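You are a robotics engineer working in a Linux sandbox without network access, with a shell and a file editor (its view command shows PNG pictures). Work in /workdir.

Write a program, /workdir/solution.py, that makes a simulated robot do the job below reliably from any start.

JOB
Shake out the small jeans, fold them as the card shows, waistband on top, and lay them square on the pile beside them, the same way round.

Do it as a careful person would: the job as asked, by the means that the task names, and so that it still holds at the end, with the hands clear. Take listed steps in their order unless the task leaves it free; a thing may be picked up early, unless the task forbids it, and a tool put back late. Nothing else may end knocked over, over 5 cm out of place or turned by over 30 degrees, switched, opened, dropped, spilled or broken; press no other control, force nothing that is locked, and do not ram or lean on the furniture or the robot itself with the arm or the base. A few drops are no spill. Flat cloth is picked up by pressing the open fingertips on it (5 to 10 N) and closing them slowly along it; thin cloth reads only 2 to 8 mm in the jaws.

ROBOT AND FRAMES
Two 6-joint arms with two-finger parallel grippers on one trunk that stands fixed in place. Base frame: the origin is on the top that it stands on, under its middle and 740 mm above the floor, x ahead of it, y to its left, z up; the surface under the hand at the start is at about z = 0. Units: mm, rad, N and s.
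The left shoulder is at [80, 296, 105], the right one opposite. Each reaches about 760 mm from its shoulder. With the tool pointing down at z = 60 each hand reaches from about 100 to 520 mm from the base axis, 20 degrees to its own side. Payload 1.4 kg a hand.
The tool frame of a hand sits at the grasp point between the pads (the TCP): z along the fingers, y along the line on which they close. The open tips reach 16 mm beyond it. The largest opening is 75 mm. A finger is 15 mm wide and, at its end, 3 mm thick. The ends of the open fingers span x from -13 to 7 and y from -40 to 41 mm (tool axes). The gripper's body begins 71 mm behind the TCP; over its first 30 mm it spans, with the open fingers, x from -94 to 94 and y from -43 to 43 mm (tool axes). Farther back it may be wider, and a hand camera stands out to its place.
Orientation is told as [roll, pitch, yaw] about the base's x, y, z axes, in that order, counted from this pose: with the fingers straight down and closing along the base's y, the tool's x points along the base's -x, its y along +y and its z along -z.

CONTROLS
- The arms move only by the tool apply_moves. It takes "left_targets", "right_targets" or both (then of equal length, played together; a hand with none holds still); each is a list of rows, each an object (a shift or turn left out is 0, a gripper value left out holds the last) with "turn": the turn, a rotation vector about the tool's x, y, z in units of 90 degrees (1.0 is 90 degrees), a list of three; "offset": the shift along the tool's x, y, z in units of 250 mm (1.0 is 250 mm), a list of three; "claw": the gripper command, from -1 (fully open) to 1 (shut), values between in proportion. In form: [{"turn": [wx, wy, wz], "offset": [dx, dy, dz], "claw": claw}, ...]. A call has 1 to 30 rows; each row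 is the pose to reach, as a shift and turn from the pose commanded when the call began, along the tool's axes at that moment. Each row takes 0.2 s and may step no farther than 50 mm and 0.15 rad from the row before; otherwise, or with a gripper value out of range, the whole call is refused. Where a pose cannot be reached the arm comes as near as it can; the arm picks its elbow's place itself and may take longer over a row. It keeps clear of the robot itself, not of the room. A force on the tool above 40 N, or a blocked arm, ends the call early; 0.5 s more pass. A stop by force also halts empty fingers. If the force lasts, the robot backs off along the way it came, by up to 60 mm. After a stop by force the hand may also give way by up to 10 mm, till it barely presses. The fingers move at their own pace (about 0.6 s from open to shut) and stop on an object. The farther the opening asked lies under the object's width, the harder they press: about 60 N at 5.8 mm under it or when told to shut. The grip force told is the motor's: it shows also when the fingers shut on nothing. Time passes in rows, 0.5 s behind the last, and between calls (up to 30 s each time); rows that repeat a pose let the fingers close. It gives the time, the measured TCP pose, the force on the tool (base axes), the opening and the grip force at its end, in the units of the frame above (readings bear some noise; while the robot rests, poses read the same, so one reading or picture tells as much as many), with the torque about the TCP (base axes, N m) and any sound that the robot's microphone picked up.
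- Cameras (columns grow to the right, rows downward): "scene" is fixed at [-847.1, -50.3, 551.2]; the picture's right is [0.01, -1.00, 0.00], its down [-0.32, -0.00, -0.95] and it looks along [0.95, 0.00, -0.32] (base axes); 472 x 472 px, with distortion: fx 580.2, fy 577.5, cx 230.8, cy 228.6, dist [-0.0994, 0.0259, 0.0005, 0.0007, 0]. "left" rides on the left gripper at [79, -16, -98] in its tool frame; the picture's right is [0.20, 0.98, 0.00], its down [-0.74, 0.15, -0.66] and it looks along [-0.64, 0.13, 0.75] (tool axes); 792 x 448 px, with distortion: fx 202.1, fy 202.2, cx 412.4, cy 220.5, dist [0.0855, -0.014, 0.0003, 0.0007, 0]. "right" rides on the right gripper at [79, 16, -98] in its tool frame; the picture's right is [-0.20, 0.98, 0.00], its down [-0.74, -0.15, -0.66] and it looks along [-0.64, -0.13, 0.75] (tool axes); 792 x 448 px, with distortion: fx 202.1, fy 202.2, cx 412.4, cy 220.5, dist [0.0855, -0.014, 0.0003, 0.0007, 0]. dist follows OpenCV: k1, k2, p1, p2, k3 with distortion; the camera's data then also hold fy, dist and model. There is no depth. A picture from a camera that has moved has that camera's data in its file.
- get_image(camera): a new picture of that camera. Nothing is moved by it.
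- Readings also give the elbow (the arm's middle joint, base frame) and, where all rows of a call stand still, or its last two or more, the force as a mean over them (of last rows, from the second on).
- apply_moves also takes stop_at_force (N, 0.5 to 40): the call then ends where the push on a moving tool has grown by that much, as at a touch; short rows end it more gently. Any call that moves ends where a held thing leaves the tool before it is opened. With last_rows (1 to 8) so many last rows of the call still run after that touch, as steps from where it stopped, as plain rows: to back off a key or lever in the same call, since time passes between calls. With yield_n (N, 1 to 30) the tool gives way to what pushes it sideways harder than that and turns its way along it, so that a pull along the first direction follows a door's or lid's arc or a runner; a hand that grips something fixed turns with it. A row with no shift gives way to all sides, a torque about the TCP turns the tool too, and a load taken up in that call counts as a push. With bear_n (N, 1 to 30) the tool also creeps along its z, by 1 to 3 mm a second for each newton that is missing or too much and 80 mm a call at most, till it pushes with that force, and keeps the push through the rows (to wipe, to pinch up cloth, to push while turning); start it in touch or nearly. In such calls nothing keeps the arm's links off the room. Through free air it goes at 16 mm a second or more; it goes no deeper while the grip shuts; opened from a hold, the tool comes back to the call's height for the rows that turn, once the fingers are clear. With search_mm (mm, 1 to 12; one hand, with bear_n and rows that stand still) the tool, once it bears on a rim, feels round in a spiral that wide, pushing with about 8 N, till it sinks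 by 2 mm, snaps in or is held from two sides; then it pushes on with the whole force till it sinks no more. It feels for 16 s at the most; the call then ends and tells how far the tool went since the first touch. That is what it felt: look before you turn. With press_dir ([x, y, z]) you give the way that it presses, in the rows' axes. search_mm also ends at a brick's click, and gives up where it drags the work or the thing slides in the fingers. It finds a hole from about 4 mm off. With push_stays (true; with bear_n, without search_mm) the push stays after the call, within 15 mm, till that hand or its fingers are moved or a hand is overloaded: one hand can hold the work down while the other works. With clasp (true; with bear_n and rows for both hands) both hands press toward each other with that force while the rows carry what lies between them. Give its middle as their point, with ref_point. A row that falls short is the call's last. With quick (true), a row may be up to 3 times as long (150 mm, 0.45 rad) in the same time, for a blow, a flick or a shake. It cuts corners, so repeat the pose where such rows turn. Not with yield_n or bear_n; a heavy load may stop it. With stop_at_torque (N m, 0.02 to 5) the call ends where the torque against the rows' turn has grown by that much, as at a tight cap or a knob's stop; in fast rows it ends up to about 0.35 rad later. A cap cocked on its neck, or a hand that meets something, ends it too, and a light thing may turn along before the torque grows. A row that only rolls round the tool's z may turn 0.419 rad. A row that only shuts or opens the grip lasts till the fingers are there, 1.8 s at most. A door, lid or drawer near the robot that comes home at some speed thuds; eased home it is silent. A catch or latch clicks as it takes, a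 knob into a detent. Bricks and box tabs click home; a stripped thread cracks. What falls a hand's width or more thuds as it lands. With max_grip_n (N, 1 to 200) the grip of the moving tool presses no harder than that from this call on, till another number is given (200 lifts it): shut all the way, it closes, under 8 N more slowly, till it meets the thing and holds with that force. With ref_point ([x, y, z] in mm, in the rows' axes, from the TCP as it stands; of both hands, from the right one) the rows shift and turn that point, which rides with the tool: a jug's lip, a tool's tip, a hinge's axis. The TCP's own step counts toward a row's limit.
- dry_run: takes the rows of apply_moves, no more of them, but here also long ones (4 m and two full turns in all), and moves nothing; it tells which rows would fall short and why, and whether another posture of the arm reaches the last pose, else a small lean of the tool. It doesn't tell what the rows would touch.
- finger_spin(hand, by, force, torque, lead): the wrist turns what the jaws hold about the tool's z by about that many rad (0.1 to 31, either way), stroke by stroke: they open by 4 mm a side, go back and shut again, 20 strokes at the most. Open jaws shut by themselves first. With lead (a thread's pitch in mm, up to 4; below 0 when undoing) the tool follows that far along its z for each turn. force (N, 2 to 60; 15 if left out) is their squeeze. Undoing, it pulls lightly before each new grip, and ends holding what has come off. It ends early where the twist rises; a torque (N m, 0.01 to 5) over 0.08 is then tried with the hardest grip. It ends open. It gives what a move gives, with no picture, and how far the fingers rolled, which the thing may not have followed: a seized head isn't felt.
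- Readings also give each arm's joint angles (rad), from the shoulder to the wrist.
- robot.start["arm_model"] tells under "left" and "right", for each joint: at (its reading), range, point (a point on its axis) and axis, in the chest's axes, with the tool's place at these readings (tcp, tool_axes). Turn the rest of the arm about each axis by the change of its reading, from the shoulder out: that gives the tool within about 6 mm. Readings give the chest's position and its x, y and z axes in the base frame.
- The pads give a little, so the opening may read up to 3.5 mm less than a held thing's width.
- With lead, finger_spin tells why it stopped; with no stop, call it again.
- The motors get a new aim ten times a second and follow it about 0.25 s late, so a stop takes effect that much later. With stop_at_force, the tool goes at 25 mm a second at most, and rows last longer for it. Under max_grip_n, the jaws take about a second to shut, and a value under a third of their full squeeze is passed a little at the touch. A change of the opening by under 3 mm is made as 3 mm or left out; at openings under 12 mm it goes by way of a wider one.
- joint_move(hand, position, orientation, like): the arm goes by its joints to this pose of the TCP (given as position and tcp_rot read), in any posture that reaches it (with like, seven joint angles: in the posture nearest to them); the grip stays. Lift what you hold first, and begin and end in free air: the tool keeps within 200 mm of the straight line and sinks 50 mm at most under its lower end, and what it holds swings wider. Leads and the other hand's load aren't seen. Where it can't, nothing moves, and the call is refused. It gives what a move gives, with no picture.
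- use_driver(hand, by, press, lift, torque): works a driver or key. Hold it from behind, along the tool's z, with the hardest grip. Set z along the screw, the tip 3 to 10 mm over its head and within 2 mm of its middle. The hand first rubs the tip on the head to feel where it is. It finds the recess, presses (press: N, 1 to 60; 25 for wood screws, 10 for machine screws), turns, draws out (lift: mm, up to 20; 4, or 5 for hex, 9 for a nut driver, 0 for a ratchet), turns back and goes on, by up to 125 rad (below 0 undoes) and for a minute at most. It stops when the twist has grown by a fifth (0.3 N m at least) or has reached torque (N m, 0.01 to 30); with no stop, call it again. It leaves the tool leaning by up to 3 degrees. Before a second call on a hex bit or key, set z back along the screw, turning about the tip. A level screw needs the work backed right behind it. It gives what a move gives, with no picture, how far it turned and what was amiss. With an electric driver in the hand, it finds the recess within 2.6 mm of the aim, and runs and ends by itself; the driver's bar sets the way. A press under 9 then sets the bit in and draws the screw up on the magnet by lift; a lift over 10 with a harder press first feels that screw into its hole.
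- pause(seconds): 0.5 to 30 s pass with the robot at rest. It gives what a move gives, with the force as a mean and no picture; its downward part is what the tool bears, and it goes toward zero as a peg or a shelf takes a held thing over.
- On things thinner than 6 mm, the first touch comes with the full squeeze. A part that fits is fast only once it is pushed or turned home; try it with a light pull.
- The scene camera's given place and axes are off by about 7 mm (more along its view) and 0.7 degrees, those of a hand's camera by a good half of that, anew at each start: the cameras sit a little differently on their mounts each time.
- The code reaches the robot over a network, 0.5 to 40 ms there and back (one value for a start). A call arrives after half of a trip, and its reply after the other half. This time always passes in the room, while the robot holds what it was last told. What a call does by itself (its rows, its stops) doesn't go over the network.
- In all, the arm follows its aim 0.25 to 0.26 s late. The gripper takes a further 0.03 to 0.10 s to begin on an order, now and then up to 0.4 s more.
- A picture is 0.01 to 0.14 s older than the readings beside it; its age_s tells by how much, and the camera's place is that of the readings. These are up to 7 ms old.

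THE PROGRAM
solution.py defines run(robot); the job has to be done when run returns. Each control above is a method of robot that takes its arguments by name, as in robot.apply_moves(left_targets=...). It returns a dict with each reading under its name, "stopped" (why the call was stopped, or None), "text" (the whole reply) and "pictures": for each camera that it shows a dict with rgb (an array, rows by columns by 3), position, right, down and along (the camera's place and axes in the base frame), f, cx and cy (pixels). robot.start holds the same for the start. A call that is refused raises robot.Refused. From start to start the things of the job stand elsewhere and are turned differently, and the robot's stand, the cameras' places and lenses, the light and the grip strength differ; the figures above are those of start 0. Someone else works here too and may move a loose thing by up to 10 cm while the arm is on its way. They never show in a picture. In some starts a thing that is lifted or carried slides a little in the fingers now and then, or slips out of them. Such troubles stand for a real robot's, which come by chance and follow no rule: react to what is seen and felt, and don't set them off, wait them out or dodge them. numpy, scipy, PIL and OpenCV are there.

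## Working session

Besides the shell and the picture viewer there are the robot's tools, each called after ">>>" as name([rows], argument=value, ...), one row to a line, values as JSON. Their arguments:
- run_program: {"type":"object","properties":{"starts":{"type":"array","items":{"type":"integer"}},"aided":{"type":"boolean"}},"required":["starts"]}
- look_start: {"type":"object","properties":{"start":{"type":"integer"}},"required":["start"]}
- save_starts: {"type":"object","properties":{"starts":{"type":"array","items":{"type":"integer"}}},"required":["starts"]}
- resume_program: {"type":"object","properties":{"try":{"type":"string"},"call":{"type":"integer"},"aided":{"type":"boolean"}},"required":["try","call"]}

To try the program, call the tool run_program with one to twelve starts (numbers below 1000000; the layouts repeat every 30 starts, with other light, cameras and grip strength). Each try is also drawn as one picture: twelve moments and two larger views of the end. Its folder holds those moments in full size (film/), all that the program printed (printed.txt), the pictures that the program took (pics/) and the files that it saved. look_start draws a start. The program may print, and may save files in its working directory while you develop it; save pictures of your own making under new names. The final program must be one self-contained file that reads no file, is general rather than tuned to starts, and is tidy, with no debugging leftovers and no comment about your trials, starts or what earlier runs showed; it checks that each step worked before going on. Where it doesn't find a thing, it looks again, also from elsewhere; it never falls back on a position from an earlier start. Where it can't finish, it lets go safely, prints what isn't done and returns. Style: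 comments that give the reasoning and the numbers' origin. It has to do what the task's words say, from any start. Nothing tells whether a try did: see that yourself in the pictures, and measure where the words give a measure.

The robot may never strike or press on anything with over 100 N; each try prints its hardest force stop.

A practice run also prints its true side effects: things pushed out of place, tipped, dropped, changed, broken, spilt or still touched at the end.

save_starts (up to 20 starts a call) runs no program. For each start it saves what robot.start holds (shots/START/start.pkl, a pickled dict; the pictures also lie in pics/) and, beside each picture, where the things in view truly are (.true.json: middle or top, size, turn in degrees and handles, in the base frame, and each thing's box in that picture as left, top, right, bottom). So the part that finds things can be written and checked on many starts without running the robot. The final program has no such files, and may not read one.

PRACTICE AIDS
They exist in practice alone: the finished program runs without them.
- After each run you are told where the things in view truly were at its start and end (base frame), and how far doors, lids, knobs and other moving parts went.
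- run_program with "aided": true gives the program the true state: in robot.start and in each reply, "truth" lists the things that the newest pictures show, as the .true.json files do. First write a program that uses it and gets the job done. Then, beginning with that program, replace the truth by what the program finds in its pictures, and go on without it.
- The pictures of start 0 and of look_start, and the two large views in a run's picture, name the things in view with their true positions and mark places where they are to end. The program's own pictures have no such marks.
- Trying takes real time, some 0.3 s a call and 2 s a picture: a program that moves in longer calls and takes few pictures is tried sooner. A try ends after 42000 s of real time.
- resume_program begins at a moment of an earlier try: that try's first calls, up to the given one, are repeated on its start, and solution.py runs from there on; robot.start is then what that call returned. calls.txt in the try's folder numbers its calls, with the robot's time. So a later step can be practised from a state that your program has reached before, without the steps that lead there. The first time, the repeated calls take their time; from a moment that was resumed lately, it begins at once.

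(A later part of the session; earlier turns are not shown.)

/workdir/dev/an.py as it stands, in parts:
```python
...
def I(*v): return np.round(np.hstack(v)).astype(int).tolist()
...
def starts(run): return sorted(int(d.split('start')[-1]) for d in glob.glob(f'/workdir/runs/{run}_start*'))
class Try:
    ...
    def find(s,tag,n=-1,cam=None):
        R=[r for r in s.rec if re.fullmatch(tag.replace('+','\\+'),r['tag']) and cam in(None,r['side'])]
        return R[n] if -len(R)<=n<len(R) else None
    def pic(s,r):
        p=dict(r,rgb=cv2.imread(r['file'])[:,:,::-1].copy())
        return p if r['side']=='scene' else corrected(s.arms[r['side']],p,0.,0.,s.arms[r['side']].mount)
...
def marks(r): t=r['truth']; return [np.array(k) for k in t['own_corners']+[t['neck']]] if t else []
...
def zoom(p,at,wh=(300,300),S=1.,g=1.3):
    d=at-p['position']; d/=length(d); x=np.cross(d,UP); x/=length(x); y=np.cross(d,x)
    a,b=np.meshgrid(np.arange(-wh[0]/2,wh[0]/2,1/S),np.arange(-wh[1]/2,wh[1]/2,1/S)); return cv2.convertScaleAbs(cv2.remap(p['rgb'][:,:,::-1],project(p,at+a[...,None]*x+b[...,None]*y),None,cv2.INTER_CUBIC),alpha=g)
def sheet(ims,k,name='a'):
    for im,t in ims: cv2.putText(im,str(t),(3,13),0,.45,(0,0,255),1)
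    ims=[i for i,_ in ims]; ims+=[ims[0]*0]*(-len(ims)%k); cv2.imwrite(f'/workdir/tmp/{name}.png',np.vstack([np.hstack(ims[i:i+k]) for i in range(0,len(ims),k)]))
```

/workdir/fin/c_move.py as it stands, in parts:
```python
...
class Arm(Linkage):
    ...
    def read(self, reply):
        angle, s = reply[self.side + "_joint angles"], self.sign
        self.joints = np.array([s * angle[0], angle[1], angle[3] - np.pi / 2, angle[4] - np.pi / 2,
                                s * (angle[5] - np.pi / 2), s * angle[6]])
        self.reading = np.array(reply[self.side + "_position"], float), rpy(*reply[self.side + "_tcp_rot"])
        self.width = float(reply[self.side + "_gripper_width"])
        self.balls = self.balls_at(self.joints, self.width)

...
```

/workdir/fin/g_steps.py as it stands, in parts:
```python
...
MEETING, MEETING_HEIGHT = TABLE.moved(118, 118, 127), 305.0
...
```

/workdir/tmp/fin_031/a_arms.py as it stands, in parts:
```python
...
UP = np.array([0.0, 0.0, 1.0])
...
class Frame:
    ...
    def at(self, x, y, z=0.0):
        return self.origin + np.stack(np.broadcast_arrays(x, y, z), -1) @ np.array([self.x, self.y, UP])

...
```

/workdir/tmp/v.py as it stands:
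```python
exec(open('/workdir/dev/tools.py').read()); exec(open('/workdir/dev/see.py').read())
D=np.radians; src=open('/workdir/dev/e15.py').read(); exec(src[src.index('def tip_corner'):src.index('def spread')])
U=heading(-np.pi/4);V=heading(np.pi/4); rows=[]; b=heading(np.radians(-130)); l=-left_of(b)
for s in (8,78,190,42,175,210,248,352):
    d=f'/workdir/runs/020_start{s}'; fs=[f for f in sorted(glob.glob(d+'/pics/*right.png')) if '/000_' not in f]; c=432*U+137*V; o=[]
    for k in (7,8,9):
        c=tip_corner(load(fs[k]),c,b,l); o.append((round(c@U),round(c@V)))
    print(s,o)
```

```bash
cd /workdir; cat fin/c_move.py fin/f_grip.py; cat dev/x7.py dev/tail.py; cat dev/mk.sh
```

```text
# ------------------------------------------------------------------ moving
ROW_MM, ROW_RAD = 49.0, 0.147       # just under the longest row allowed
PEEK = 14.0                         # an opening at which the fingers hide little of the hand's picture
STIFFNESS = np.array([80e3, 80e3, 80e3, 10e3, 10e3, 10e3])      # of the soft joints, N mm per rad of lag


class Arm(Linkage):
    """One arm of the robot. It is commanded by joint angles, so that every row is within reach."""

    def __init__(self, robot, room, side):
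        super().__init__(side)
        self.robot, self.room, self.other = robot, room, None
        self.read(robot.start)
        self.aim, self.opening = self.joints, FULL_OPEN
        self.sent = self.reading            # the pose that the next rows count from
        self.cast = None                    # how blue the camera shows the bare table
        self.first_picture = dict(robot.start["pictures"][side], side=side, joints=self.joints)

    def read(self, reply):
        angle, s = reply[self.side + "_joint angles"], self.sign
        self.joints = np.array([s * angle[0], angle[1], angle[3] - np.pi / 2, angle[4] - np.pi / 2,
                                s * (angle[5] - np.pi / 2), s * angle[6]])
        self.reading = np.array(reply[self.side + "_position"], float), rpy(*reply[self.side + "_tcp_rot"])
        self.width = float(reply[self.side + "_gripper_width"])
        self.balls = self.balls_at(self.joints, self.width)

    @property
    def tip(self):
        return self.tip_at(self.joints)

    @property
    def here(self):
        """The knot at which a way from the present aim begins."""
        return Knot(self.tip_at(self.aim), self.pose_at(self.aim)[1], 2, 5)

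    def plan(self, knots):
        return plan(self, [self.here] + knots, start=self.aim)[1:]

    def row_sizes(self, q, mm=ROW_MM, rad=ROW_RAD):
        """How many rows each step of a joint path is worth."""
        p, R = self.reading_at(q)
        turns = rotvec(np.swapaxes(R[:-1], 1, 2) @ R[1:])
        return np.maximum(length(np.diff(p, axis=0)) / mm, length(turns) / rad)

    def paced(self, postures, mm=45.0):
        """Even rows from the present aim through these postures."""
        q = np.vstack([self.aim, *postures])
        fine = np.vstack([q[:1]] + [np.linspace(a, b, 21)[1:] for a, b in zip(q, q[1:])])
        gone = np.r_[0, self.row_sizes(fine, mm, 0.94 * ROW_RAD).cumsum()]
        marks = np.linspace(0, gone[-1], max(int(np.ceil(gone[-1])), 1) + 1)[1:]
        return list(np.stack([np.interp(marks, gone, joint) for joint in fine.T], -1))

    def play(self, goals, quick=False):
        """Go through postures, or pairs of a posture and an opening, a row each; steps too long are split."""
        rows = [np.r_[self.aim, self.opening]]
        for goal in goals:
            goal = np.r_[goal] if isinstance(goal, tuple) else np.r_[goal, rows[-1][6]]
            before = np.r_[rows[-1][:6], goal[6]]
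            size = 8 * self.row_sizes(np.linspace(before[:6], goal[:6], 9)).max() / (3 if quick else 1)
            rows += list(np.linspace(before, goal, max(int(np.ceil(size)), 1) + 1)[1:])
        rows = np.array(rows[1:])
        while len(rows):        # a call takes 30 rows, and its turns are ambiguous from half a turn on
            turned = length(rotvec(self.sent[1].T @ self.reading_at(rows[:30, :6])[1]))
            n = np.argmax(np.r_[turned > 2.7, True])
            self.send(rows[:n], quick)
            rows = rows[n:]

    def send(self, rows, quick):
        p0, R0 = self.sent
        targets = [{"offset": (R0.T @ (p - p0) / 250).tolist(), "turn": (rotvec(R0.T @ R) / (np.pi / 2)).tolist(),
                    "claw": float(np.clip(1 - 2 * opening / FULL_OPEN, -1, 1))}
                   for p, R, opening in zip(*self.reading_at(rows[:, :6]), rows[:, 6])]
        reply = self.robot.apply_moves(**{self.side + "_targets": targets}, **({"quick": True} if quick else {}))
        self.read(reply)
        self.aim, self.opening, self.sent = rows[-1, :6], rows[-1, 6], self.reading_at(rows[-1, :6])
        fault = reply["stopped"] or ("out of reach" in reply["text"] and "a pose was out of reach")
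        if fault:
            self.aim, self.sent = self.joints, self.reading
            raise Trouble("the %s arm was stopped (%s)" % (self.side, fault))

    def follow(self, legs, mm=45.0, trim=(0.0, 0.0)):
        """Go along the legs of a way at so many mm a row. The trim (see settle) changes evenly on the way."""
        q = np.vstack(legs)
        self.play(self.paced([q + np.linspace(trim[0] + np.zeros(6), trim[1], len(q) + 1)[1:]], mm))

    def way_to(self, goal, opening, floor=85.0):
        """Rows of a free way to a posture, with the fingers over floor (the heap is 75 mm high)."""
        return [(q, opening) for q in self.paced(free_way(self, self.aim, np.asarray(goal, float), floor))]

    def go(self, goal):
        self.play(self.way_to(goal, PEEK))

    def squeeze(self, opening):
        """Work the jaws alone; such a row lasts till the fingers are there."""
        self.play([(self.aim, opening)])

    def settle(self, tries=2):
        """The soft joints rest off their aim: aim beyond till they read what was asked. Returns that trim."""
        wanted = self.aim
        for _ in range(tries):
            if length(self.tip - self.tip_at(wanted)) > 2.0:
                self.play([self.aim + 0.85 * (wanted - self.joints)] * 2)
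        return self.aim - wanted

    def pressing(self, q, force):
        """The aim at which a hand that rests in this posture pushes down with this force."""
        levers = (self.tip_at(q + 1e-4 * np.eye(6)) - self.tip_at(q))[:, 2] / 1e-4
        return np.clip(q - force * levers / STIFFNESS, Q_LOW - 0.04, Q_HIGH + 0.04)

    def picture(self):
        """A new picture, with the camera's pose corrected by what is known of the arm's bias."""
        pic = dict(self.robot.get_image(camera=self.side)["pictures"][self.side], side=self.side, joints=self.joints)
        return dict(corrected(self, pic, 0.0, 0.0, self.mount), cast=self.cast)


# ------------------------------------------------------------------ gripping
# A way to pinch cloth off the table. One fingertip presses on it at the spot, at this height, and stays there. The
# other begins an opening away along the spot's x, lower by drop (tilting the tool by up to so many degrees), and
# sweeps the cloth in. The hand stands still once the jaws are a bunch apart. hand turns the tool about the grip.
Grip = namedtuple("Grip", "spot height opening drop tilt bunch force hand")


def jaws(grip, width, above=0.0, weights=100.0, slack=0.5, tilt=None):
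    """The knot for a grip's jaws at this width."""
    if tilt is None:
        tilt = min(np.degrees(np.arcsin(min(grip.drop / width, 1.0))), grip.tilt)
    turn = grip.spot.closing(0, -tilt)
    return Knot(grip.spot.at(0, 0, grip.height + above) + turn[:, 1] * width / 2, turn @ grip.hand, weights, slack)


def closing(grip):
    """Openings and knots that shut a grip slowly; the fingers trail their order by 3 mm."""
    return [(w, jaws(grip, max(w + 3, grip.bunch))) for w in np.r_[np.arange(grip.opening - 8, 0, -8.0), 0.0, 0.0]]


def touch_down(arm, q, force):
    """From just above a posture, come down to it and press. Returns the trim found on the way."""
    trim = arm.settle()
    arm.play([arm.shifted(q, 10 * UP) + trim, q + trim, arm.pressing(q + trim, force - 1)])
    return trim


def stroke(arm, postures, openings, force):
    """Work the jaws while the fingertips press. A slight wiggle keeps each row from waiting for the fingers."""
    rows = [(arm.pressing(arm.shifted(q, 0.7 * (-1) ** k * arm.pose_at(q)[1][:, 0]), force), opening)
            for k, (q, opening) in enumerate(zip(postures, openings))]
    try:
        arm.play(rows)
    except Trouble:     # cloth that gives way in the jaws can be taken for a lost hold; the width tells the truth
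        arm.play(rows[-2:])


def lifting(grip):
    return [jaws(grip, grip.bunch, 5, 30, 1), jaws(grip, grip.bunch, 45, 5, 2)]


def pinch(arm, grip, chart, then):
    """Make a grip and return the way on, up and through the knots then; None if the cloth left its place in the chart."""
    down = [jaws(grip, grip.opening, *how) for how in ((85, (4, 1, 1), 4), (40, 20, 1), (0, 60, 1))]
    way = plan(arm, down + lifting(grip) + then)
    openings, knots = zip(*closing(grip))
    q = steer(arm, [jaws(grip, grip.opening), *knots], way[2][-1])
    arm.play(arm.way_to(way[0][-1], PEEK, 70.0))
    if changed(chart, Chart(arm.picture(), chart.height), grip.spot.origin) > 0.08:
        return None
    arm.play([(way[1][-1], grip.opening)] + [arm.shifted(q[0], 22 * UP)] * 2)
    trim = touch_down(arm, q[0], grip.force)
    stroke(arm, q[1:] + trim, openings, grip.force)
    return way[3:]


def let_go(arm, way, opening, mm=30.0):
    """Ease off, open the jaws and leave along a way."""
    arm.play([(arm.shifted(arm.aim, 5 * UP), opening)] * 2 + arm.paced(way, mm))


def backing_off(knot):
    """Knots that draw the fingers out along themselves, so that they drag nothing, and then up."""
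    tip, turn = knot.tip, knot.turn
    return [Knot(tip - back * turn[:, 2] + up * UP, turn, weights, slack)
            for back, up, weights, slack in ((20, 6, 3, 2), (75, 15, 3, 2), (75, 75, 0.3, 6))]


def check_hold(arm):
    if arm.width < 1.2:     # shut on nothing, the jaws read 0; one layer of denim reads 2
        raise Trouble("the jeans slipped out of the hand")


def shake(arm):
    """Two quick dips of a hand's breadth drop the creases out of what hangs from the hand."""
    high, low = arm.aim, arm.shifted(arm.aim, -70 * UP)
    arm.play([low, low, high, high] * 2 + [high] * 2, quick=True)
    check_hold(arm)


NIP=(21,24)[N%2]; PIN=(17,21)[N//2%2]; log('PAR nip',NIP,'pin',PIN); STATE['drags']=0
wrap(Arm,'squeeze',lambda r,a,w:(log('SQ',a.side,w,a.width,uvz(ARMS['left'].tip),uvz(ARMS['right'].tip)),snap('sq','left','right','scene'))[3:] or None)
wrap(G,'side_seam',lambda r,*a:log('SEE side_seam',show(r)))
def forced(r,*a):
    log('DRAG',show(r[0]),r[1]); STATE['drags']+=1
    if STATE['drags']==1:
        RAISE[-1]=(-455,3,615,120,7,-20,10); DRAG[:2]=[(-385,0,565,115,5,-20),(-300,0,520,105,3,-15)]; return ((r[0],999),)
wrap(G,'find_legs',forced)
def after_run():
    a=ARMS['right']; p=a.room.pile; v=viewpoint(a,p.middle.area((-150,150),(-125,125),100)); a.play(a.way_to(v,PEEK,150.)); a.picture(); snap('side'); log('END',REC[-1]['truth'])


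# ================================================================== development only
import os, sys, time, pickle, traceback
T0=time.time(); LOG=open('log.txt','w'); REC=[]; ARMS={}; STATE={'t':0,'cpu':time.process_time()}
START=int(os.getcwd().split('start')[-1].split('_')[0]); N=START//30%12
def log(*a): print(*a,file=LOG,flush=True)
STEPS='survey peel take_corner spread join_corners halve hoist grip_flat draw_out fold_waist_back lay_on_pile tidy after_run give_up run'.split()
def where():
    f=sys._getframe(1); names=[]
    while f:
        names.append(f.f_code.co_name); f=f.f_back
    k=min(names.index(s) for s in STEPS if s in names)
    sub=[n for n in names[:k] if n in('shake','stroke','let_go','touch_down','pinch','look_at_jeans','look_at_pile','sighted','look_for')]
    return names[k]+('.'+sub[-1 if 'look' in sub[0] else 0] if sub else '')
def I(*v): return np.round(np.hstack(v)).astype(int).tolist()
def uvz(p,F=TABLE): p=np.r_[p,0][:3]; return I(*F.of(p),p[2])
def show(v):
    if isinstance(v,Frame): return 'F%s@%.0f'%(uvz(v.origin)[:2],np.degrees(v.angle-TABLE.angle))
    if isinstance(v,np.ndarray): return str(uvz(v)) if v.shape==(3,) else 'pts%d'%(len(v)*4)
    if isinstance(v,tuple): return '('+' '.join(map(show,v))+')'
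    return '%.3g'%v if isinstance(v,(float,int,np.number)) else str(v) if v is None else type(v).__name__
def dump():
    pickle.dump((REC,{s:(a.bias,a.shift,a.mount) for s,a in ARMS.items()}),open('rec.pkl','wb'))
class Spy:
    def __init__(s,robot): s.r=robot; s.start=robot.start; s.Refused=robot.Refused
    def apply_moves(s,**k):
        cpu=time.process_time()-STATE['cpu']; r=s.r.apply_moves(**k); STATE.update(last=r,cpu=time.process_time(),used=cpu); return r
    def get_image(s,camera,extra=''):
        r=s.r.get_image(camera=camera); T=r.get('truth') or []; t=([t for t in T if t['name']=='small jeans'] or [None])[0]; R=ARMS['right']; tag=where()+extra
        REC.append(dict(r['pictures'][camera],rgb=None,side=camera,joints=ARMS[camera].joints if camera in ARMS else None,tag=tag,truth=t,tip=R.tip,width=R.width,turn=R.pose_at(R.joints)[1]))
        log('PIC',len(REC)-1,tag,camera,'tip',uvz(R.tip),'w',R.width,*([[uvz(k) for k in t['own_corners']+[t['neck']]],'top',t['top_z']] if t else [])); dump()
        return r
def snap(extra,*cams):
    for c in cams or ('left',): ARMS['right'].robot.get_image(c,'+'+extra)
def wrap(owner,name,after):
    f=owner[name] if isinstance(owner,dict) else getattr(owner,name)
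    def g(*a,**k):
        r=f(*a,**k); v=after(r,*a,**k); return r if v is None else v[0]
    owner.__setitem__(name,g) if isinstance(owner,dict) else setattr(owner,name,g)
G=globals()
wrap(Arm,'__init__',lambda r,a,*_:ARMS.__setitem__(a.side,a))
_send=Arm.send
def send(a,rows,quick):
    try: _send(a,rows,quick)
    finally:
        L=STATE['last']; log('  move',where(),a.side[0],len(rows),'t',L['t'],'cpu %.1f'%STATE['used'],'wall',round(time.time()-T0),'tip',uvz(a.tip),'err',I(np.array(uvz(a.tip))-uvz(a.tip_at(rows[-1,:6]))),'F',I(L[a.side+'_force']),'w',a.width,L['stopped'] or '',*[l for l in L['text'].split('\n') if 'reach' in l or 'sound' in l or 'heard' in l])
Arm.send=send
def planned(way,arm,knots,start=None):
    q=np.array([l[-1] for l in way]); R=arm.pose_at(q)[1]
    log('  plan',where(),'gap',I(arm.room.clearance(arm,np.vstack(way),12.).min()),'tip',I(length(arm.tip_at(q)-[k.tip for k in knots])),'turn',['/'.join(map(str,I(np.degrees(np.arccos(np.clip((r*k.turn).sum(0),-1,1)))))) for r,k in zip(R,knots)])
wrap(G,'plan',planned)
for n in 'find_card find_pile pile_top heap_axes find_corner opening_angle changed free_corner find_legs lane_in outermost find_band'.split()+G.get('MORE',[]):
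    if n in G: wrap(G,n,lambda r,*a,n=n,**k:log('SEE',n,show(r)))
wrap(G,'calibrate',lambda r,a,*_:log('CAL',a.side,r is not None,np.degrees(a.bias).round(1),a.shift.round(1)))
wrap(G,'stroke',lambda r,a,q,w,f:(log('HELD',where(),a.width),snap('shut','right'))[2:] or None)
wrap(G,'shake',lambda r,a:snap('hang','left','scene'))
wrap(Arm,'follow',lambda r,a,*_,**k:snap('f') if a.side=='right' else None)
wrap(G,'let_go',lambda r,*a:snap('free'))
_run=run
def run(robot):
    try:
        _run(Spy(robot))
        if 'after_run' in G: after_run()
    except Exception:
        log(traceback.format_exc()); print('crash',traceback.format_exc().split('\n')[-2])
    dump()
#!/bin/bash
# usage: mk.sh [dev parts] -> solution.py from fin/*.py and the dev parts
cd /workdir; cat fin/*.py > solution.py; for f in "$@"; do cat dev/$f.py >> solution.py; done; python3 -m py_compile solution.py
```

```bash
cd /workdir; cat dev/an.py dev/v.py; ls runs | tail -15; for d in runs/034*; do echo $d; ls $d | head -20; done | head -40
```

```text
import sys,os,glob,pickle,re
for f in sorted(glob.glob('/workdir/fin/*.py')): exec(open(f).read())
np.set_printoptions(precision=1,suppress=True,linewidth=200)
def I(*v): return np.round(np.hstack(v)).astype(int).tolist()
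def uvz(p,F=TABLE): p=np.r_[p,0][:3]; return I(*F.of(p),p[2])
def starts(run): return sorted(int(d.split('start')[-1]) for d in glob.glob(f'/workdir/runs/{run}_start*'))
class Try:
    def __init__(s,run,st):
        s.d=f'/workdir/runs/{run}_start{st}'; s.st=st; s.rec,cal=pickle.load(open(s.d+'/rec.pkl','rb')); s.arms={}
        for k,v in cal.items(): a=s.arms[k]=Linkage(k); a.bias,a.shift,a.mount=v
        fs={c:sorted(glob.glob(f'{s.d}/pics/*_{c}.png'))[1:] for c in('left','right','scene')}
        for r in s.rec: r['file']=fs[r['side']].pop(0) if fs[r['side']] else None
        s.log=open(s.d+'/log.txt').read().split('\n'); s.room=Room()
        c=s.frame('find_card'); s.room.card=Card(c,230.) if c else s.room.card
        L=int(st)%30; s.pile=Frame([459,-445.] if L==0 else [529,-516.] if L in(8,12,20) else [494,-481.],np.pi/4); s.room.pile=Pile(s.pile,236,184,69)
    def frame(s,name,n=-1):
        m=[re.search(r'F\[(-?\d+), (-?\d+)\]@(-?[\d.]+)',l) for l in s.log if l.startswith('SEE '+name)]; m=[k for k in m if k]
        return TABLE.moved(*map(float,m[n].groups())) if m else None
    def find(s,tag,n=-1,cam=None):
        R=[r for r in s.rec if re.fullmatch(tag.replace('+','\\+'),r['tag']) and cam in(None,r['side'])]
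        return R[n] if -len(R)<=n<len(R) else None
    def pic(s,r):
        p=dict(r,rgb=cv2.imread(r['file'])[:,:,::-1].copy())
        return p if r['side']=='scene' else corrected(s.arms[r['side']],p,0.,0.,s.arms[r['side']].mount)
def project(p,P): return pixels(p,(P-p['position'])@axes_of(p).T).astype(np.float32)
COL=[(0,255,0),(255,255,0),(0,0,255),(255,0,255),(0,255,255)]
def marks(r): t=r['truth']; return [np.array(k) for k in t['own_corners']+[t['neck']]] if t else []
def view(p,F,xs,ys,z,S=1.,g=1.3,mark=True):
    a,b=np.meshgrid(np.arange(*xs,1/S),np.arange(ys[1],ys[0],-1/S)); im=cv2.convertScaleAbs(cv2.remap(p['rgb'][:,:,::-1],project(p,F.at(a,b,z)),None,cv2.INTER_CUBIC),alpha=g)
    for k,c in zip(marks(p) if mark else [],COL): x,y=F.of(k); cv2.circle(im,(int((x-xs[0])*S),int((ys[1]-y)*S)),2,c,-1)
    return im
def zoom(p,at,wh=(300,300),S=1.,g=1.3):
    d=at-p['position']; d/=length(d); x=np.cross(d,UP); x/=length(x); y=np.cross(d,x)
    a,b=np.meshgrid(np.arange(-wh[0]/2,wh[0]/2,1/S),np.arange(-wh[1]/2,wh[1]/2,1/S)); return cv2.convertScaleAbs(cv2.remap(p['rgb'][:,:,::-1],project(p,at+a[...,None]*x+b[...,None]*y),None,cv2.INTER_CUBIC),alpha=g)
def sheet(ims,k,name='a'):
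    for im,t in ims: cv2.putText(im,str(t),(3,13),0,.45,(0,0,255),1)
    ims=[i for i,_ in ims]; ims+=[ims[0]*0]*(-len(ims)%k); cv2.imwrite(f'/workdir/tmp/{name}.png',np.vstack([np.hstack(ims[i:i+k]) for i in range(0,len(ims),k)]))
# v.py RUN "tag:n:cam,..." FRAME x0,x1,y0,y1,z S K [starts]   FRAME: T table, P pile, or a finder's name; Z = zoom at u,v,z,w,h
exec(open('/workdir/dev/an.py').read())
run,specs,fr,b,S,K=sys.argv[1:7]; b=list(map(float,b.split(','))); S=float(S); ims=[]
for st in sys.argv[7:] or starts(run):
    T=Try(run,st)
    for spec in specs.split(','):
        tag,n,cam=(spec.split(':')+[None])[:3]; r=T.find(tag,int(n),cam); F=TABLE if fr in 'TZ' else T.pile.moved(0,0,-90) if fr=='P' else T.frame(fr)
        if r is None or F is None: continue
        im=zoom(T.pic(r),TABLE.at(*b[:3]),b[3:],S) if fr=='Z' else view(T.pic(r),F,b[:2],b[2:4],b[4],S,mark=not os.environ.get('NOMARK'))
        if fr=='P': cv2.rectangle(im,I((-92-b[0])*S,(b[3]-118)*S),I((92-b[0])*S,(b[3]+118)*S),(0,255,255),1)
        ims.append((im,f'{st} {n}'))
sheet(ims,int(K),os.environ.get('O','a'))
033_start32
033_start352
033_start83
034_start105
034_start134
034_start153
034_start200
034_start210
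034_start261
034_start27
034_start282
034_start305
034_start32
034_start352
034_start83
runs/034_start105
calls.txt
film
film.png
log.txt
pics
printed.txt
rec.pkl
solution.py
runs/034_start134
calls.txt
film
film.png
log.txt
pics
printed.txt
rec.pkl
solution.py
runs/034_start153
calls.txt
film
film.png
log.txt
pics
printed.txt
rec.pkl
solution.py
runs/034_start200
calls.txt
film
film.png
log.txt
pics
printed.txt
rec.pkl
solution.py
runs/034_start210
calls.txt
film
film.png
```

```bash
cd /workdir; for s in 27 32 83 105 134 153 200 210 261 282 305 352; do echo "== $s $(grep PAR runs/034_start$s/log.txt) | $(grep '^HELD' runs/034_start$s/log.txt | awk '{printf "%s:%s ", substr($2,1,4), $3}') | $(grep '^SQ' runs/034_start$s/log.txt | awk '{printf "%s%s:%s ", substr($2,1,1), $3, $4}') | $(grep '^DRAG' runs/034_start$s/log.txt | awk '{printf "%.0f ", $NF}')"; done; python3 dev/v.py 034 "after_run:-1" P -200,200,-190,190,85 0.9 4
```

```text
== 27 PAR nip 21 pin 17 | peel:5.1 take:2.7 join:48.4 join:7.4 lay_:2.7 lay_:10.9  | l0:5.5 r26:25.7 r46:45.6 r0:4.7 l45:44.5  | 135 144 
== 32 PAR nip 24 pin 17 | peel:4.8 take:2.9 join:48.0 join:6.7 lay_:11.2  | l0:6.1 r26:25.6 r46:45.8 r0:4.5 l45:45.1  | 132 132 
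== 83 PAR nip 21 pin 21 | peel:8.4 take:4.4 join:48.4 join:8.4 lay_:13.0  | l0:6.4 r26:26.0 r46:46.0 r0:7.9 l45:45.3  | 165 126 
== 105 PAR nip 24 pin 21 | peel:8.3 take:4.8 join:47.4 join:5.4 lay_:2.6 lay_:13.4  | l0:6.4 r26:26.2 r46:46.1 r0:6.1 l45:45.4  | 118 115 
== 134 PAR nip 21 pin 17 | peel:5.0 take:4.6 join:48.2 join:6.6 lay_:8.6 lay_:11.6  | l0:5.6 r26:26.1 r46:46.2 r0:8.2 l45:44.6  | 124 131 
== 153 PAR nip 24 pin 17 | peel:6.2 take:3.2 join:48.2 join:7.2  | l0:6.2 r26:25.6 r46:45.6 r0:8.4 l45:45.2  | 137 0 0 0 0 
== 200 PAR nip 21 pin 21 | peel:8.4 take:4.0 join:48.4 join:7.1 lay_:7.1 lay_:10.2  | l0:5.9 r26:25.7 r46:45.6 r0:6.8 l45:45.0  | 145 151 152 
== 210 PAR nip 24 pin 21 | peel:4.9 take:3.1 join:47.7 join:6.6  | l0:7.1 r26:26.2 r46:46.2 r0:7.6 l45:45.1  | 
== 261 PAR nip 21 pin 17 | peel:5.2 take:3.0 join:48.2 join:4.8 lay_:10.5  | l0:5.8 r26:25.5 r46:45.5 r0:8.0 l45:44.8  | 147 125 
== 282 PAR nip 24 pin 17 | peel:4.9 take:3.2 join:48.2 join:7.3 lay_:7.0 lay_:12.2  | l0:6.5 r26:26.2 r46:46.1 r0:6.5 l45:45.4  | 153 157 154 
== 305 PAR nip 21 pin 21 | peel:5.0 take:4.7 join:48.4 join:8.7 lay_:7.8 lay_:13.9  | l0:6.5 r26:26.4 r46:45.6 r0:7.4 l45:45.6  | 117 127 
== 352 PAR nip 24 pin 21 | peel:4.8 take:3.2 join:47.6 join:7.6 lay_:6.8 lay_:13.2  | l0:5.6 r26:25.6 r46:45.6 r0:7.2 l45:44.8  | 116 134 
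```

View /workdir/tmp/a.png

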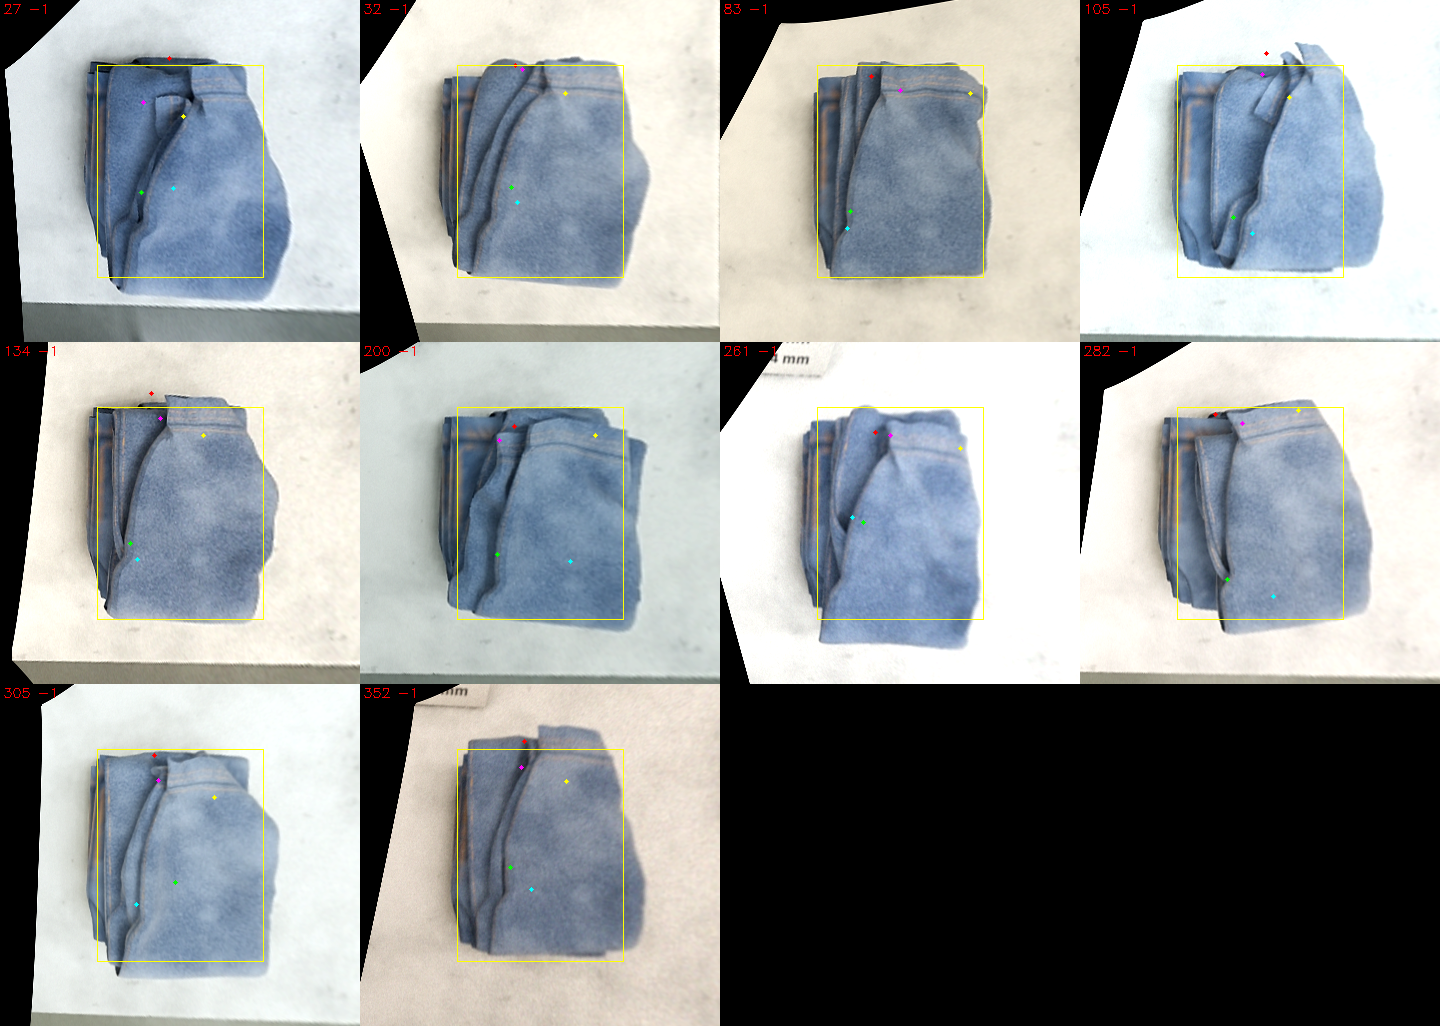

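```bash
cd /workdir; python3 dev/v.py 034 "lay_on_pile.look_at_jeans:0" find_legs -30,450,-60,240,20 0.95 3; cat dev/y8.py; grep -A60 'move hoist' runs/034_start27/log.txt | cut -c1-210 | head -90
```

```text
exec(open('/workdir/dev/an.py').read())
T=Try('033',352); band=TABLE.moved(110,130,125); ims=[]
for r in T.rec:
    if r['tag'].startswith('grip_deeper') and r['side']=='left': print(r['tag'][11:],r['width'],I(*band.of(r['tip']),r['tip'][2]-290),[I(*band.of(k),k[2]-290) for k in marks(r)[2:]])
for n in (1,2,3):
    for cam in ('right','scene'): ims.append((zoom(T.pic(T.find('grip_deeper+sq',n,cam) or T.find('grip_deeper+set',n%2,cam)),band.at(15,0,250),(200,220),1.),n))
r=T.find('draw_out+hang',0,'left'); ims[5]=(zoom(T.pic(r),r['tip']-60*UP,(400,440),.5),'hang'); r=T.find('draw_out+hang',0,'scene'); ims.append((zoom(T.pic(r),r['tip']-290*UP,(600,660),1/3),'hang'))
sheet(ims,7)
  move hoist r 21 t 100.3 cpu 0.9 wall 1036 tip [313, 145, 609] err [9, 8, -14] F [-1, -1, -4] w 4.7 
  move hoist r 9 t 102.6 cpu 0.0 wall 1077 tip [14, 162, 648] err [-2, 12, -17] F [-1, -2, -5] w 4.7 
PIC 31 hoist+f left tip [14, 162, 648] w 4.7 [[-50, 153, 9], [-32, 115, 15], [6, 165, 641], [-5, 165, 643], [64, 226, 614]] top 646.0
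  plan grip_flat gap [86] tip [0, 0, 0] turn ['2/4/3', '6/7/9', '2/10/10']
  move grip_flat r 9 t 105.3 cpu 0.4 wall 1132 tip [120, 113, 300] err [2, -5, -5] F [0, -2, -2] w 4.7 
PIC 32 grip_flat+f left tip [120, 113, 300] w 4.7 [[0, 102, 1], [24, 81, 1], [116, 110, 301], [107, 109, 297], [76, 184, 234]] top 307.0
  move grip_flat r 2 t 106.3 cpu 0.0 wall 1156 tip [118, 119, 304] err [2, -3, -5] F [0, 0, -1] w 4.7 
  plan grip_flat gap [59] tip [0, 0, 0, 0, 0, 0] turn ['1/1/2', '0/0/0', '1/0/1', '3/0/3', '0/1/1', '2/1/2']
  move grip_flat l 14 t 110.0 cpu 0.4 wall 1221 tip [76, 174, 350] err [0, 0, 0] F [1, 0, 1] w 74.9 
  move grip_flat l 5 t 111.6 cpu 0.0 wall 1253 tip [104, 138, 250] err [0, 1, 2] F [0, 0, -1] w 74.9 
  move grip_flat l 1 t 113.2 cpu 0.0 wall 1292 tip [104, 137, 249] err [0, 0, 1] F [0, 0, 0] w 5.5 
SQ left 0 5.5 [104, 137, 249] [118, 119, 304]
PIC 33 grip_flat+sq left tip [118, 119, 304] w 4.7 [[0, 102, 1], [24, 81, 1], [116, 120, 306], [105, 120, 301], [61, 190, 234]] top 312.0
PIC 34 grip_flat+sq right tip [118, 119, 304] w 4.7 [[0, 102, 1], [24, 81, 1], [116, 120, 306], [105, 120, 301], [61, 190, 234]] top 312.0
PIC 35 grip_flat+sq scene tip [118, 119, 304] w 4.7 [[0, 102, 1], [24, 81, 1], [116, 120, 306], [105, 120, 301], [61, 190, 234]] top 312.0
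  move grip_flat l 6 t 115.0 cpu 0.0 wall 1339 tip [88, 162, 278] err [5, -2, -6] F [0, -1, -6] w 5.5 
  plan grip_flat gap [61] tip [0, 0, 0, 0] turn ['4/9/9', '3/3/4', '1/0/1', '2/1/2']
  move grip_flat r 7 t 117.2 cpu 0.3 wall 1389 tip [117, 118, 310] err [-1, 0, 5] F [0, 3, 2] w 4.7 
PIC 36 grip_flat+f left tip [117, 118, 310] w 4.7 [[3, 103, 1], [29, 86, 1], [113, 113, 308], [103, 117, 308], [55, 208, 318]] top 319.0
  move grip_flat r 2 t 118.2 cpu 0.0 wall 1417 tip [118, 117, 310] err [-1, -1, 9] F [0, 3, 2] w 4.7 
  move grip_flat r 1 t 119.1 cpu 0.0 wall 1434 tip [118, 117, 308] err [-1, -1, 7] F [0, 0, 1] w 25.7 
SQ right 26 25.7 [88, 162, 278] [118, 117, 308]
PIC 37 grip_flat+sq left tip [118, 117, 308] w 25.7 [[3, 103, 1], [29, 86, 1], [116, 116, 309], [102, 116, 309], [54, 208, 318]] top 318.0
PIC 38 grip_flat+sq right tip [118, 117, 308] w 25.7 [[3, 103, 1], [29, 86, 1], [116, 116, 309], [102, 116, 309], [54, 208, 318]] top 319.0
PIC 39 grip_flat+sq scene tip [118, 117, 308] w 25.7 [[3, 103, 1], [29, 86, 1], [116, 116, 309], [102, 116, 309], [54, 208, 318]] top 319.0
  move grip_flat r 2 t 120.1 cpu 0.0 wall 1457 tip [113, 128, 276] err [1, 1, 5] F [0, -1, 1] w 25.7 
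PIC 40 grip_flat+f left tip [113, 128, 276] w 25.7 [[3, 103, 1], [29, 86, 1], [117, 120, 309], [103, 117, 309], [52, 209, 319]] top 319.0
  move grip_flat r 1 t 121.0 cpu 0.0 wall 1478 tip [112, 128, 274] err [0, 1, 3] F [0, 0, 0] w 45.6 
SQ right 46 45.6 [88, 162, 278] [112, 128, 274]
PIC 41 grip_flat+sq left tip [112, 128, 274] w 45.6 [[3, 103, 1], [29, 86, 1], [119, 122, 310], [103, 117, 309], [52, 209, 319]] top 319.0
PIC 42 grip_flat+sq right tip [112, 128, 274] w 45.6 [[3, 103, 1], [29, 86, 1], [119, 122, 310], [103, 117, 309], [52, 209, 319]] top 319.0
PIC 43 grip_flat+sq scene tip [112, 128, 274] w 45.6 [[3, 103, 1], [29, 86, 1], [119, 122, 310], [103, 117, 309], [52, 209, 319]] top 319.0
  move grip_flat r 2 t 122.1 cpu 0.0 wall 1502 tip [94, 151, 262] err [0, -1, 1] F [0, -2, 0] w 45.6 
PIC 44 grip_flat+f left tip [94, 151, 262] w 45.6 [[3, 103, 1], [29, 86, 1], [117, 121, 309], [88, 116, 305], [52, 209, 319]] top 319.0
  move grip_flat r 1 t 124.4 cpu 0.0 wall 1563 tip [93, 153, 262] err [-1, 1, 1] F [0, -2, 0] w 4.7 
SQ right 0 4.7 [88, 162, 278] [93, 153, 262]
PIC 45 grip_flat+sq left tip [93, 153, 262] w 4.7 [[4, 105, 1], [32, 88, 1], [104, 114, 308], [82, 119, 305], [50, 209, 319]] top 319.0
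PIC 46 grip_flat+sq right tip [93, 153, 262] w 4.7 [[4, 105, 1], [32, 88, 1], [104, 114, 308], [82, 119, 305], [50, 209, 319]] top 319.0
PIC 47 grip_flat+sq scene tip [93, 153, 262] w 4.7 [[4, 105, 1], [32, 88, 1], [104, 114, 308], [82, 119, 305], [50, 209, 319]] top 319.0
  move grip_flat l 1 t 125.8 cpu 0.1 wall 1605 tip [81, 164, 278] err [-2, 0, -6] F [0, -1, 0] w 44.5 
SQ left 45 44.5 [81, 164, 278] [93, 153, 262]
PIC 48 grip_flat+sq left tip [93, 153, 262] w 4.7 [[4, 105, 1], [32, 88, 1], [103, 118, 303], [78, 119, 298], [54, 214, 299]] top 308.0
PIC 49 grip_flat+sq right tip [93, 153, 262] w 4.7 [[4, 105, 1], [32, 88, 1], [103, 118, 303], [78, 119, 298], [56, 216, 300]] top 308.0
PIC 50 grip_flat+sq scene tip [93, 153, 262] w 4.7 [[4, 105, 1], [32, 88, 1], [103, 118, 303], [78, 119, 298], [57, 217, 301]] top 308.0
  plan grip_flat gap [26] tip [0, 0] turn ['0/2/2', '3/17/17']
  move grip_flat l 3 t 127.2 cpu 0.3 wall 1641 tip [42, 220, 373] err [2, -2, -2] F [0, -1, -2] w 44.5 
  move grip_flat l 12 t 130.2 cpu 0.0 wall 1700 tip [86, 236, 341] err [-2, 0, -1] F [1, 0, 1] w 14.4 
SEE lane_in F[525, 102]@-5
  plan draw_out gap [99] tip [0, 0] turn ['3/2/3', '3/1/3']
  move draw_out r 8 t 132.7 cpu 0.4 wall 1759 tip [66, 154, 584] err [-6, 6, -21] F [0, -1, -5] w 4.7 
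PIC 51 draw_out+f left tip [66, 154, 584] w 4.7 [[9, 100, 7], [112, 124, 10], [24, 113, 624], [4, 115, 603], [-24, 164, 547]] top 625.0
  move draw_out.shake r 10 t 135.2 cpu 0.0 wall 1817 tip [65, 154, 584] err [-7, 6, -21] F [0, -2, -4] w 4.7 
PIC 52 draw_out+hang left tip [65, 154, 584] w 4.7 [[-25, 130, 7], [61, 147, 6], [23, 112, 623], [4, 114, 601], [-21, 159, 541]] top 624.0
PIC 53 draw_out+hang scene tip [65, 154, 584] w 4.7 [[-28, 130, 8], [59, 146, 6], [23, 112, 623], [4, 114, 601], [-22, 163, 543]] top 624.0
  plan draw_out gap [35] tip [0, 0, 0, 0, 0, 0, 0] turn ['2/2/2', '3/3/4', '2/2/2', '2/1/2', '2/2/3', '5/2/5', '8/2/8']
  move draw_out r 2 t 136.9 cpu 0.7 wall 1855 tip [71, 151, 600] err [-8, 9, -22] F [0, 0, -3] w 4.7 
  move draw_out r 18 t 141.0 cpu 0.0 wall 1925 tip [548, 100, 202] err [-4, 0, 0] F [0, 0, 0] w 4.7 
PIC 54 draw_out+f left tip [548, 100, 202] w 4.7 [[101, 90, 9], [144, 122, 9], [528, 74, 260], [505, 75, 241], [477, 122, 180]] top 260.0
PIC 55 draw_out left tip [548, 100, 202] w 4.7 [[101, 90, 9], [144, 122, 9], [528, 75, 260], [505, 75, 241], [477, 123, 181]] top 260.0
SEE find_corner F[99, 89]@-14
SEE find_legs (F[99, 89]@-14 135)
DRAG F[99, 89]@-14 135.0065826537317
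```

View /workdir/tmp/a.png

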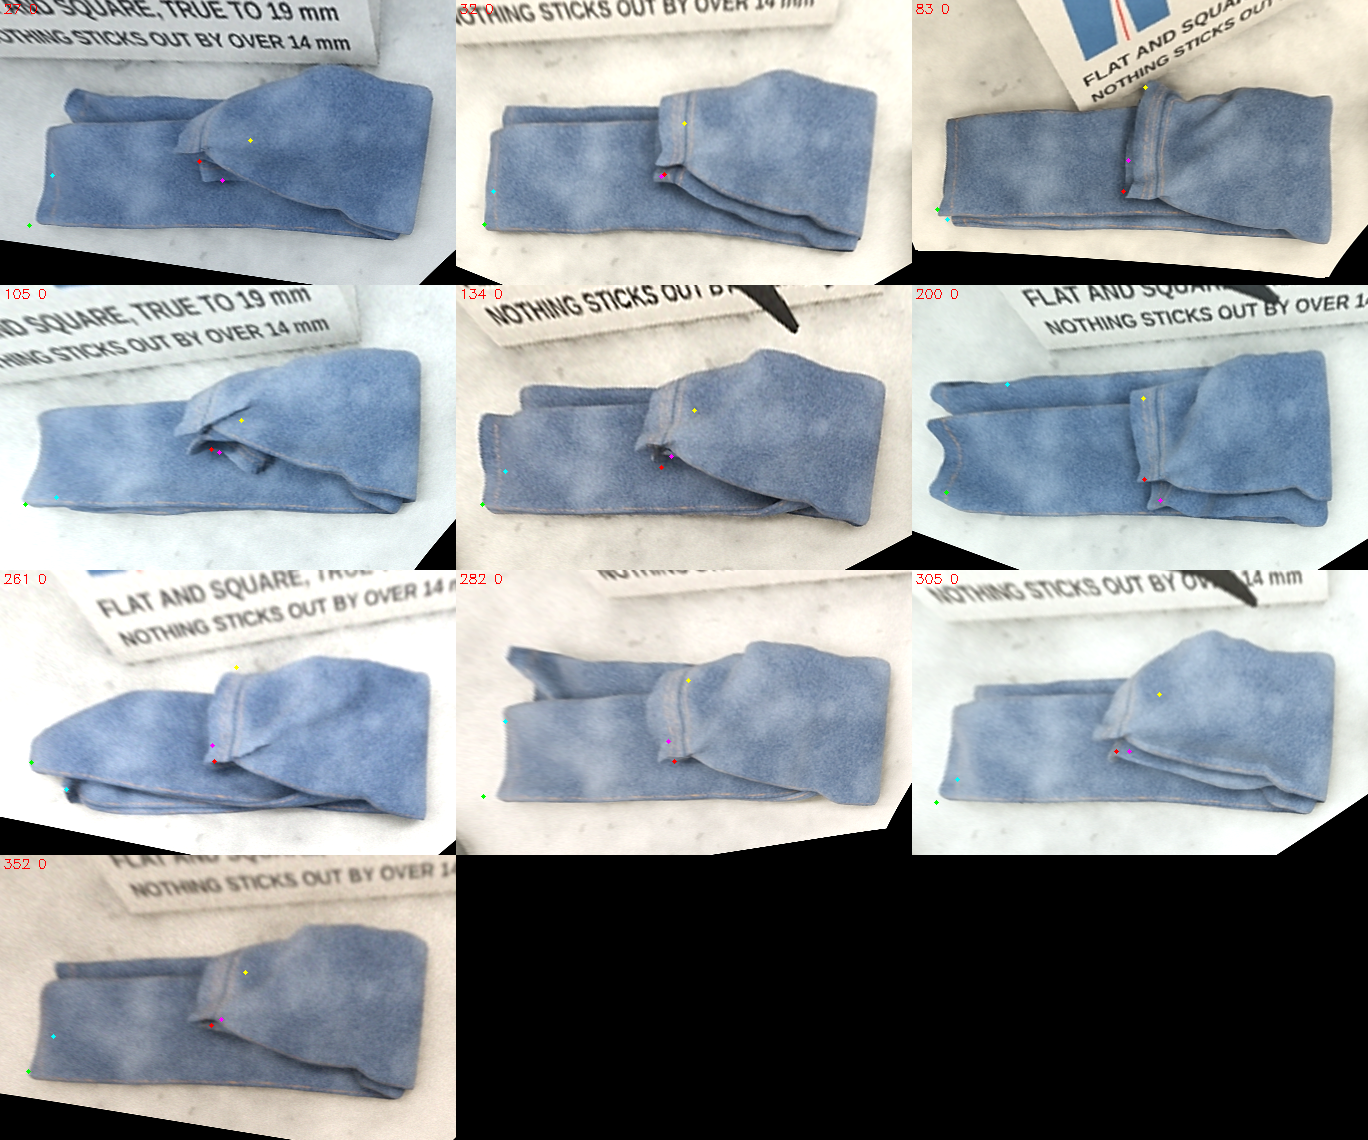

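```bash
cd /workdir; cat > dev/y9.py <<'E'
exec(open('/workdir/dev/an.py').read())
run=sys.argv[1]; ims=[]
for st in sys.argv[2:]:
    T=Try(run,st); band=MEETING
    for n,cam in ((1,'right'),(3,'right'),(3,'scene'),(4,'left')): ims.append((zoom(T.pic(T.find('grip_flat+sq',n,cam)),band.at(35,0,270),(200,220),1.1),f'{st} {n}{cam}'))
    r=T.find('draw_out+hang',0,'left'); ims.append((zoom(T.pic(r),r['tip']-60*UP,(400,440),.55),'hang')); r=T.find('draw_out+hang',0,'scene'); ims.append((zoom(T.pic(r),r['tip']-290*UP,(600,660),1.1/3)[:242,:220],'hang'))
    r=T.find('draw_out',0,'left'); ims.append((zoom(T.pic(r),r['tip']-60*UP,(400,440),.55),'drag'))
ims=[(cv2.resize(i,(220,242)),t) for i,t in ims]
sheet(ims,7)
E
python3 dev/y9.py 034 27 32 83 105 305; cat > dev/y10.py <<'E'
exec(open('/workdir/dev/an.py').read())
run=sys.argv[1]
for st in starts(run):
    T=Try(run,st); out=[]
    for tag,n in [s.split(':') for s in sys.argv[2].split(',')]:
        r=T.find(tag,int(n),'left')
        if r is None or not r['truth']: continue
        R=r['turn']; out.append(' '.join('%4d%4d%4d'%tuple(I(((k-r['tip'])@R)[[2,1,0]]*[1,1,-1])) for k in marks(r)[2:]))
    print('%3d'%st,' | '.join(out))
E
echo "tool frame (along fingers, y, up): waistB waistA neck"; python3 dev/y10.py 034 "grip_flat+sq:1,grip_flat+sq:3,grip_flat+sq:4,draw_out+hang:0,draw_out:0"
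```

```text
tool frame (along fingers, y, up): waistB waistA neck
 27    0   2   1   10  12   3  108  -8 -25 |  -21  -3  58   -4  13  54   84 -17  30 |  -18  -2  51   -4  18  48   80 -16   9 |  -16  27  64  -18  53  50    6  95 -12 |  -18   7  64  -23  33  50   14  76  -9
 32    0  -9   7    2   4   7  108  -7 -26 |  -28  -9  55  -23   4  61   81 -14  24 |  -26  -7  51  -22   8  56   78  -9  16 |  -22   4  59  -21  19  61   17  82   6 |  -25  -6  61  -24  10  64   45  63  15
 83   -7  -9  11   17   6   8  101 -13 -15 |  -31  -3  61    6  10  49   74 -23  31 |  -30  -2  56    7  20  41   68 -35  18 |  -23   6  64   22  25  43   44 -28 -15 |  -30  -3  67   17  12  49   38 -43 -10
105  -10  -4  -5    1  10  -2   85  -6 -19 |  -34   3  44  -19   8  43   60 -15  30 |  -33   4  39  -18  11  38   67  -6  16 |  -32  20  48  -19  34  45    5  92   7 |  -34   2  49  -22  17  44    3  73  10
134   -8  -5  11   20   5  10  100  -8 -34 |  -29  -1  62    0   4  56   76 -15  16 |  -27   1  58    0  17  50   73  -9   5 |  -23  18  63   -3  39  51   19  78   0 |  -28   5  65   -7  26  55   47  53   5
153   -5  -1   8   15   5   9   99   1 -36 |  -31  -1  60  -10   2  60   72  -9  16 |  -30   1  58  -12  12  62   67  -6  10 |  -20  13  61  -13  41  56   52  46 -15 |  -19   2  62  -12  31  57   59  30 -10
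200    5  -2   0   13  12   3  101  23 -36 |  -18   0  50  -13   8  52   72  16  13 |  -18   1  49  -14  10  52   68  31   9 |  -17  11  52  -11  20  54   44  65   9 |  -20   0  54  -15   8  58   58  40  11
210   -3 -11   6   21   4   9  109  -8 -33 |  -29  -8  56    3   7  54   84 -18  17 |  -27  -9  52    3  14  47   78 -26   6 |  -14  -8  43   10  36  19   14  -1 -71
261   -6  -5   7   14   5   8   93 -14 -44 |  -30  -1  61   -5   9  55   68 -20   7 |  -29   0  55   -3  17  49   68 -14  -3 |  -26  17  65   -4  40  56   62  43   1 |  -27   4  66   -3  26  56   64  24   2
282   -8  -5  10    8   5  16   95 -11 -23 |  -30   2  56   -1  18  53   70 -19  21 |  -28   4  52   -3  27  46   71 -12  14 |  -25  17  59   -7  43  43   46  58  -3 |  -26   4  60   -7  30  46   59  36   4
305  -12  -2  14    7  12  18   98   0 -14 |  -36   3  66  -14  12  64   71  -8  33 |  -33   4  60  -14  24  56   68 -13  20 |  -28  19  71  -22  41  58   22  79   2 |  -20   4  68  -15  28  56   46  56   3
352   -3 -10   1   24   4  -1  108  -2 -44 |  -27  -8  51    2   1  46   80 -11   2 |  -24  -6  46    0  13  40   75   1  -8 |  -20   9  53    3  30  45   47  63 -10 |  -28  -6  59   -6  16  51   58  29  -3
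```

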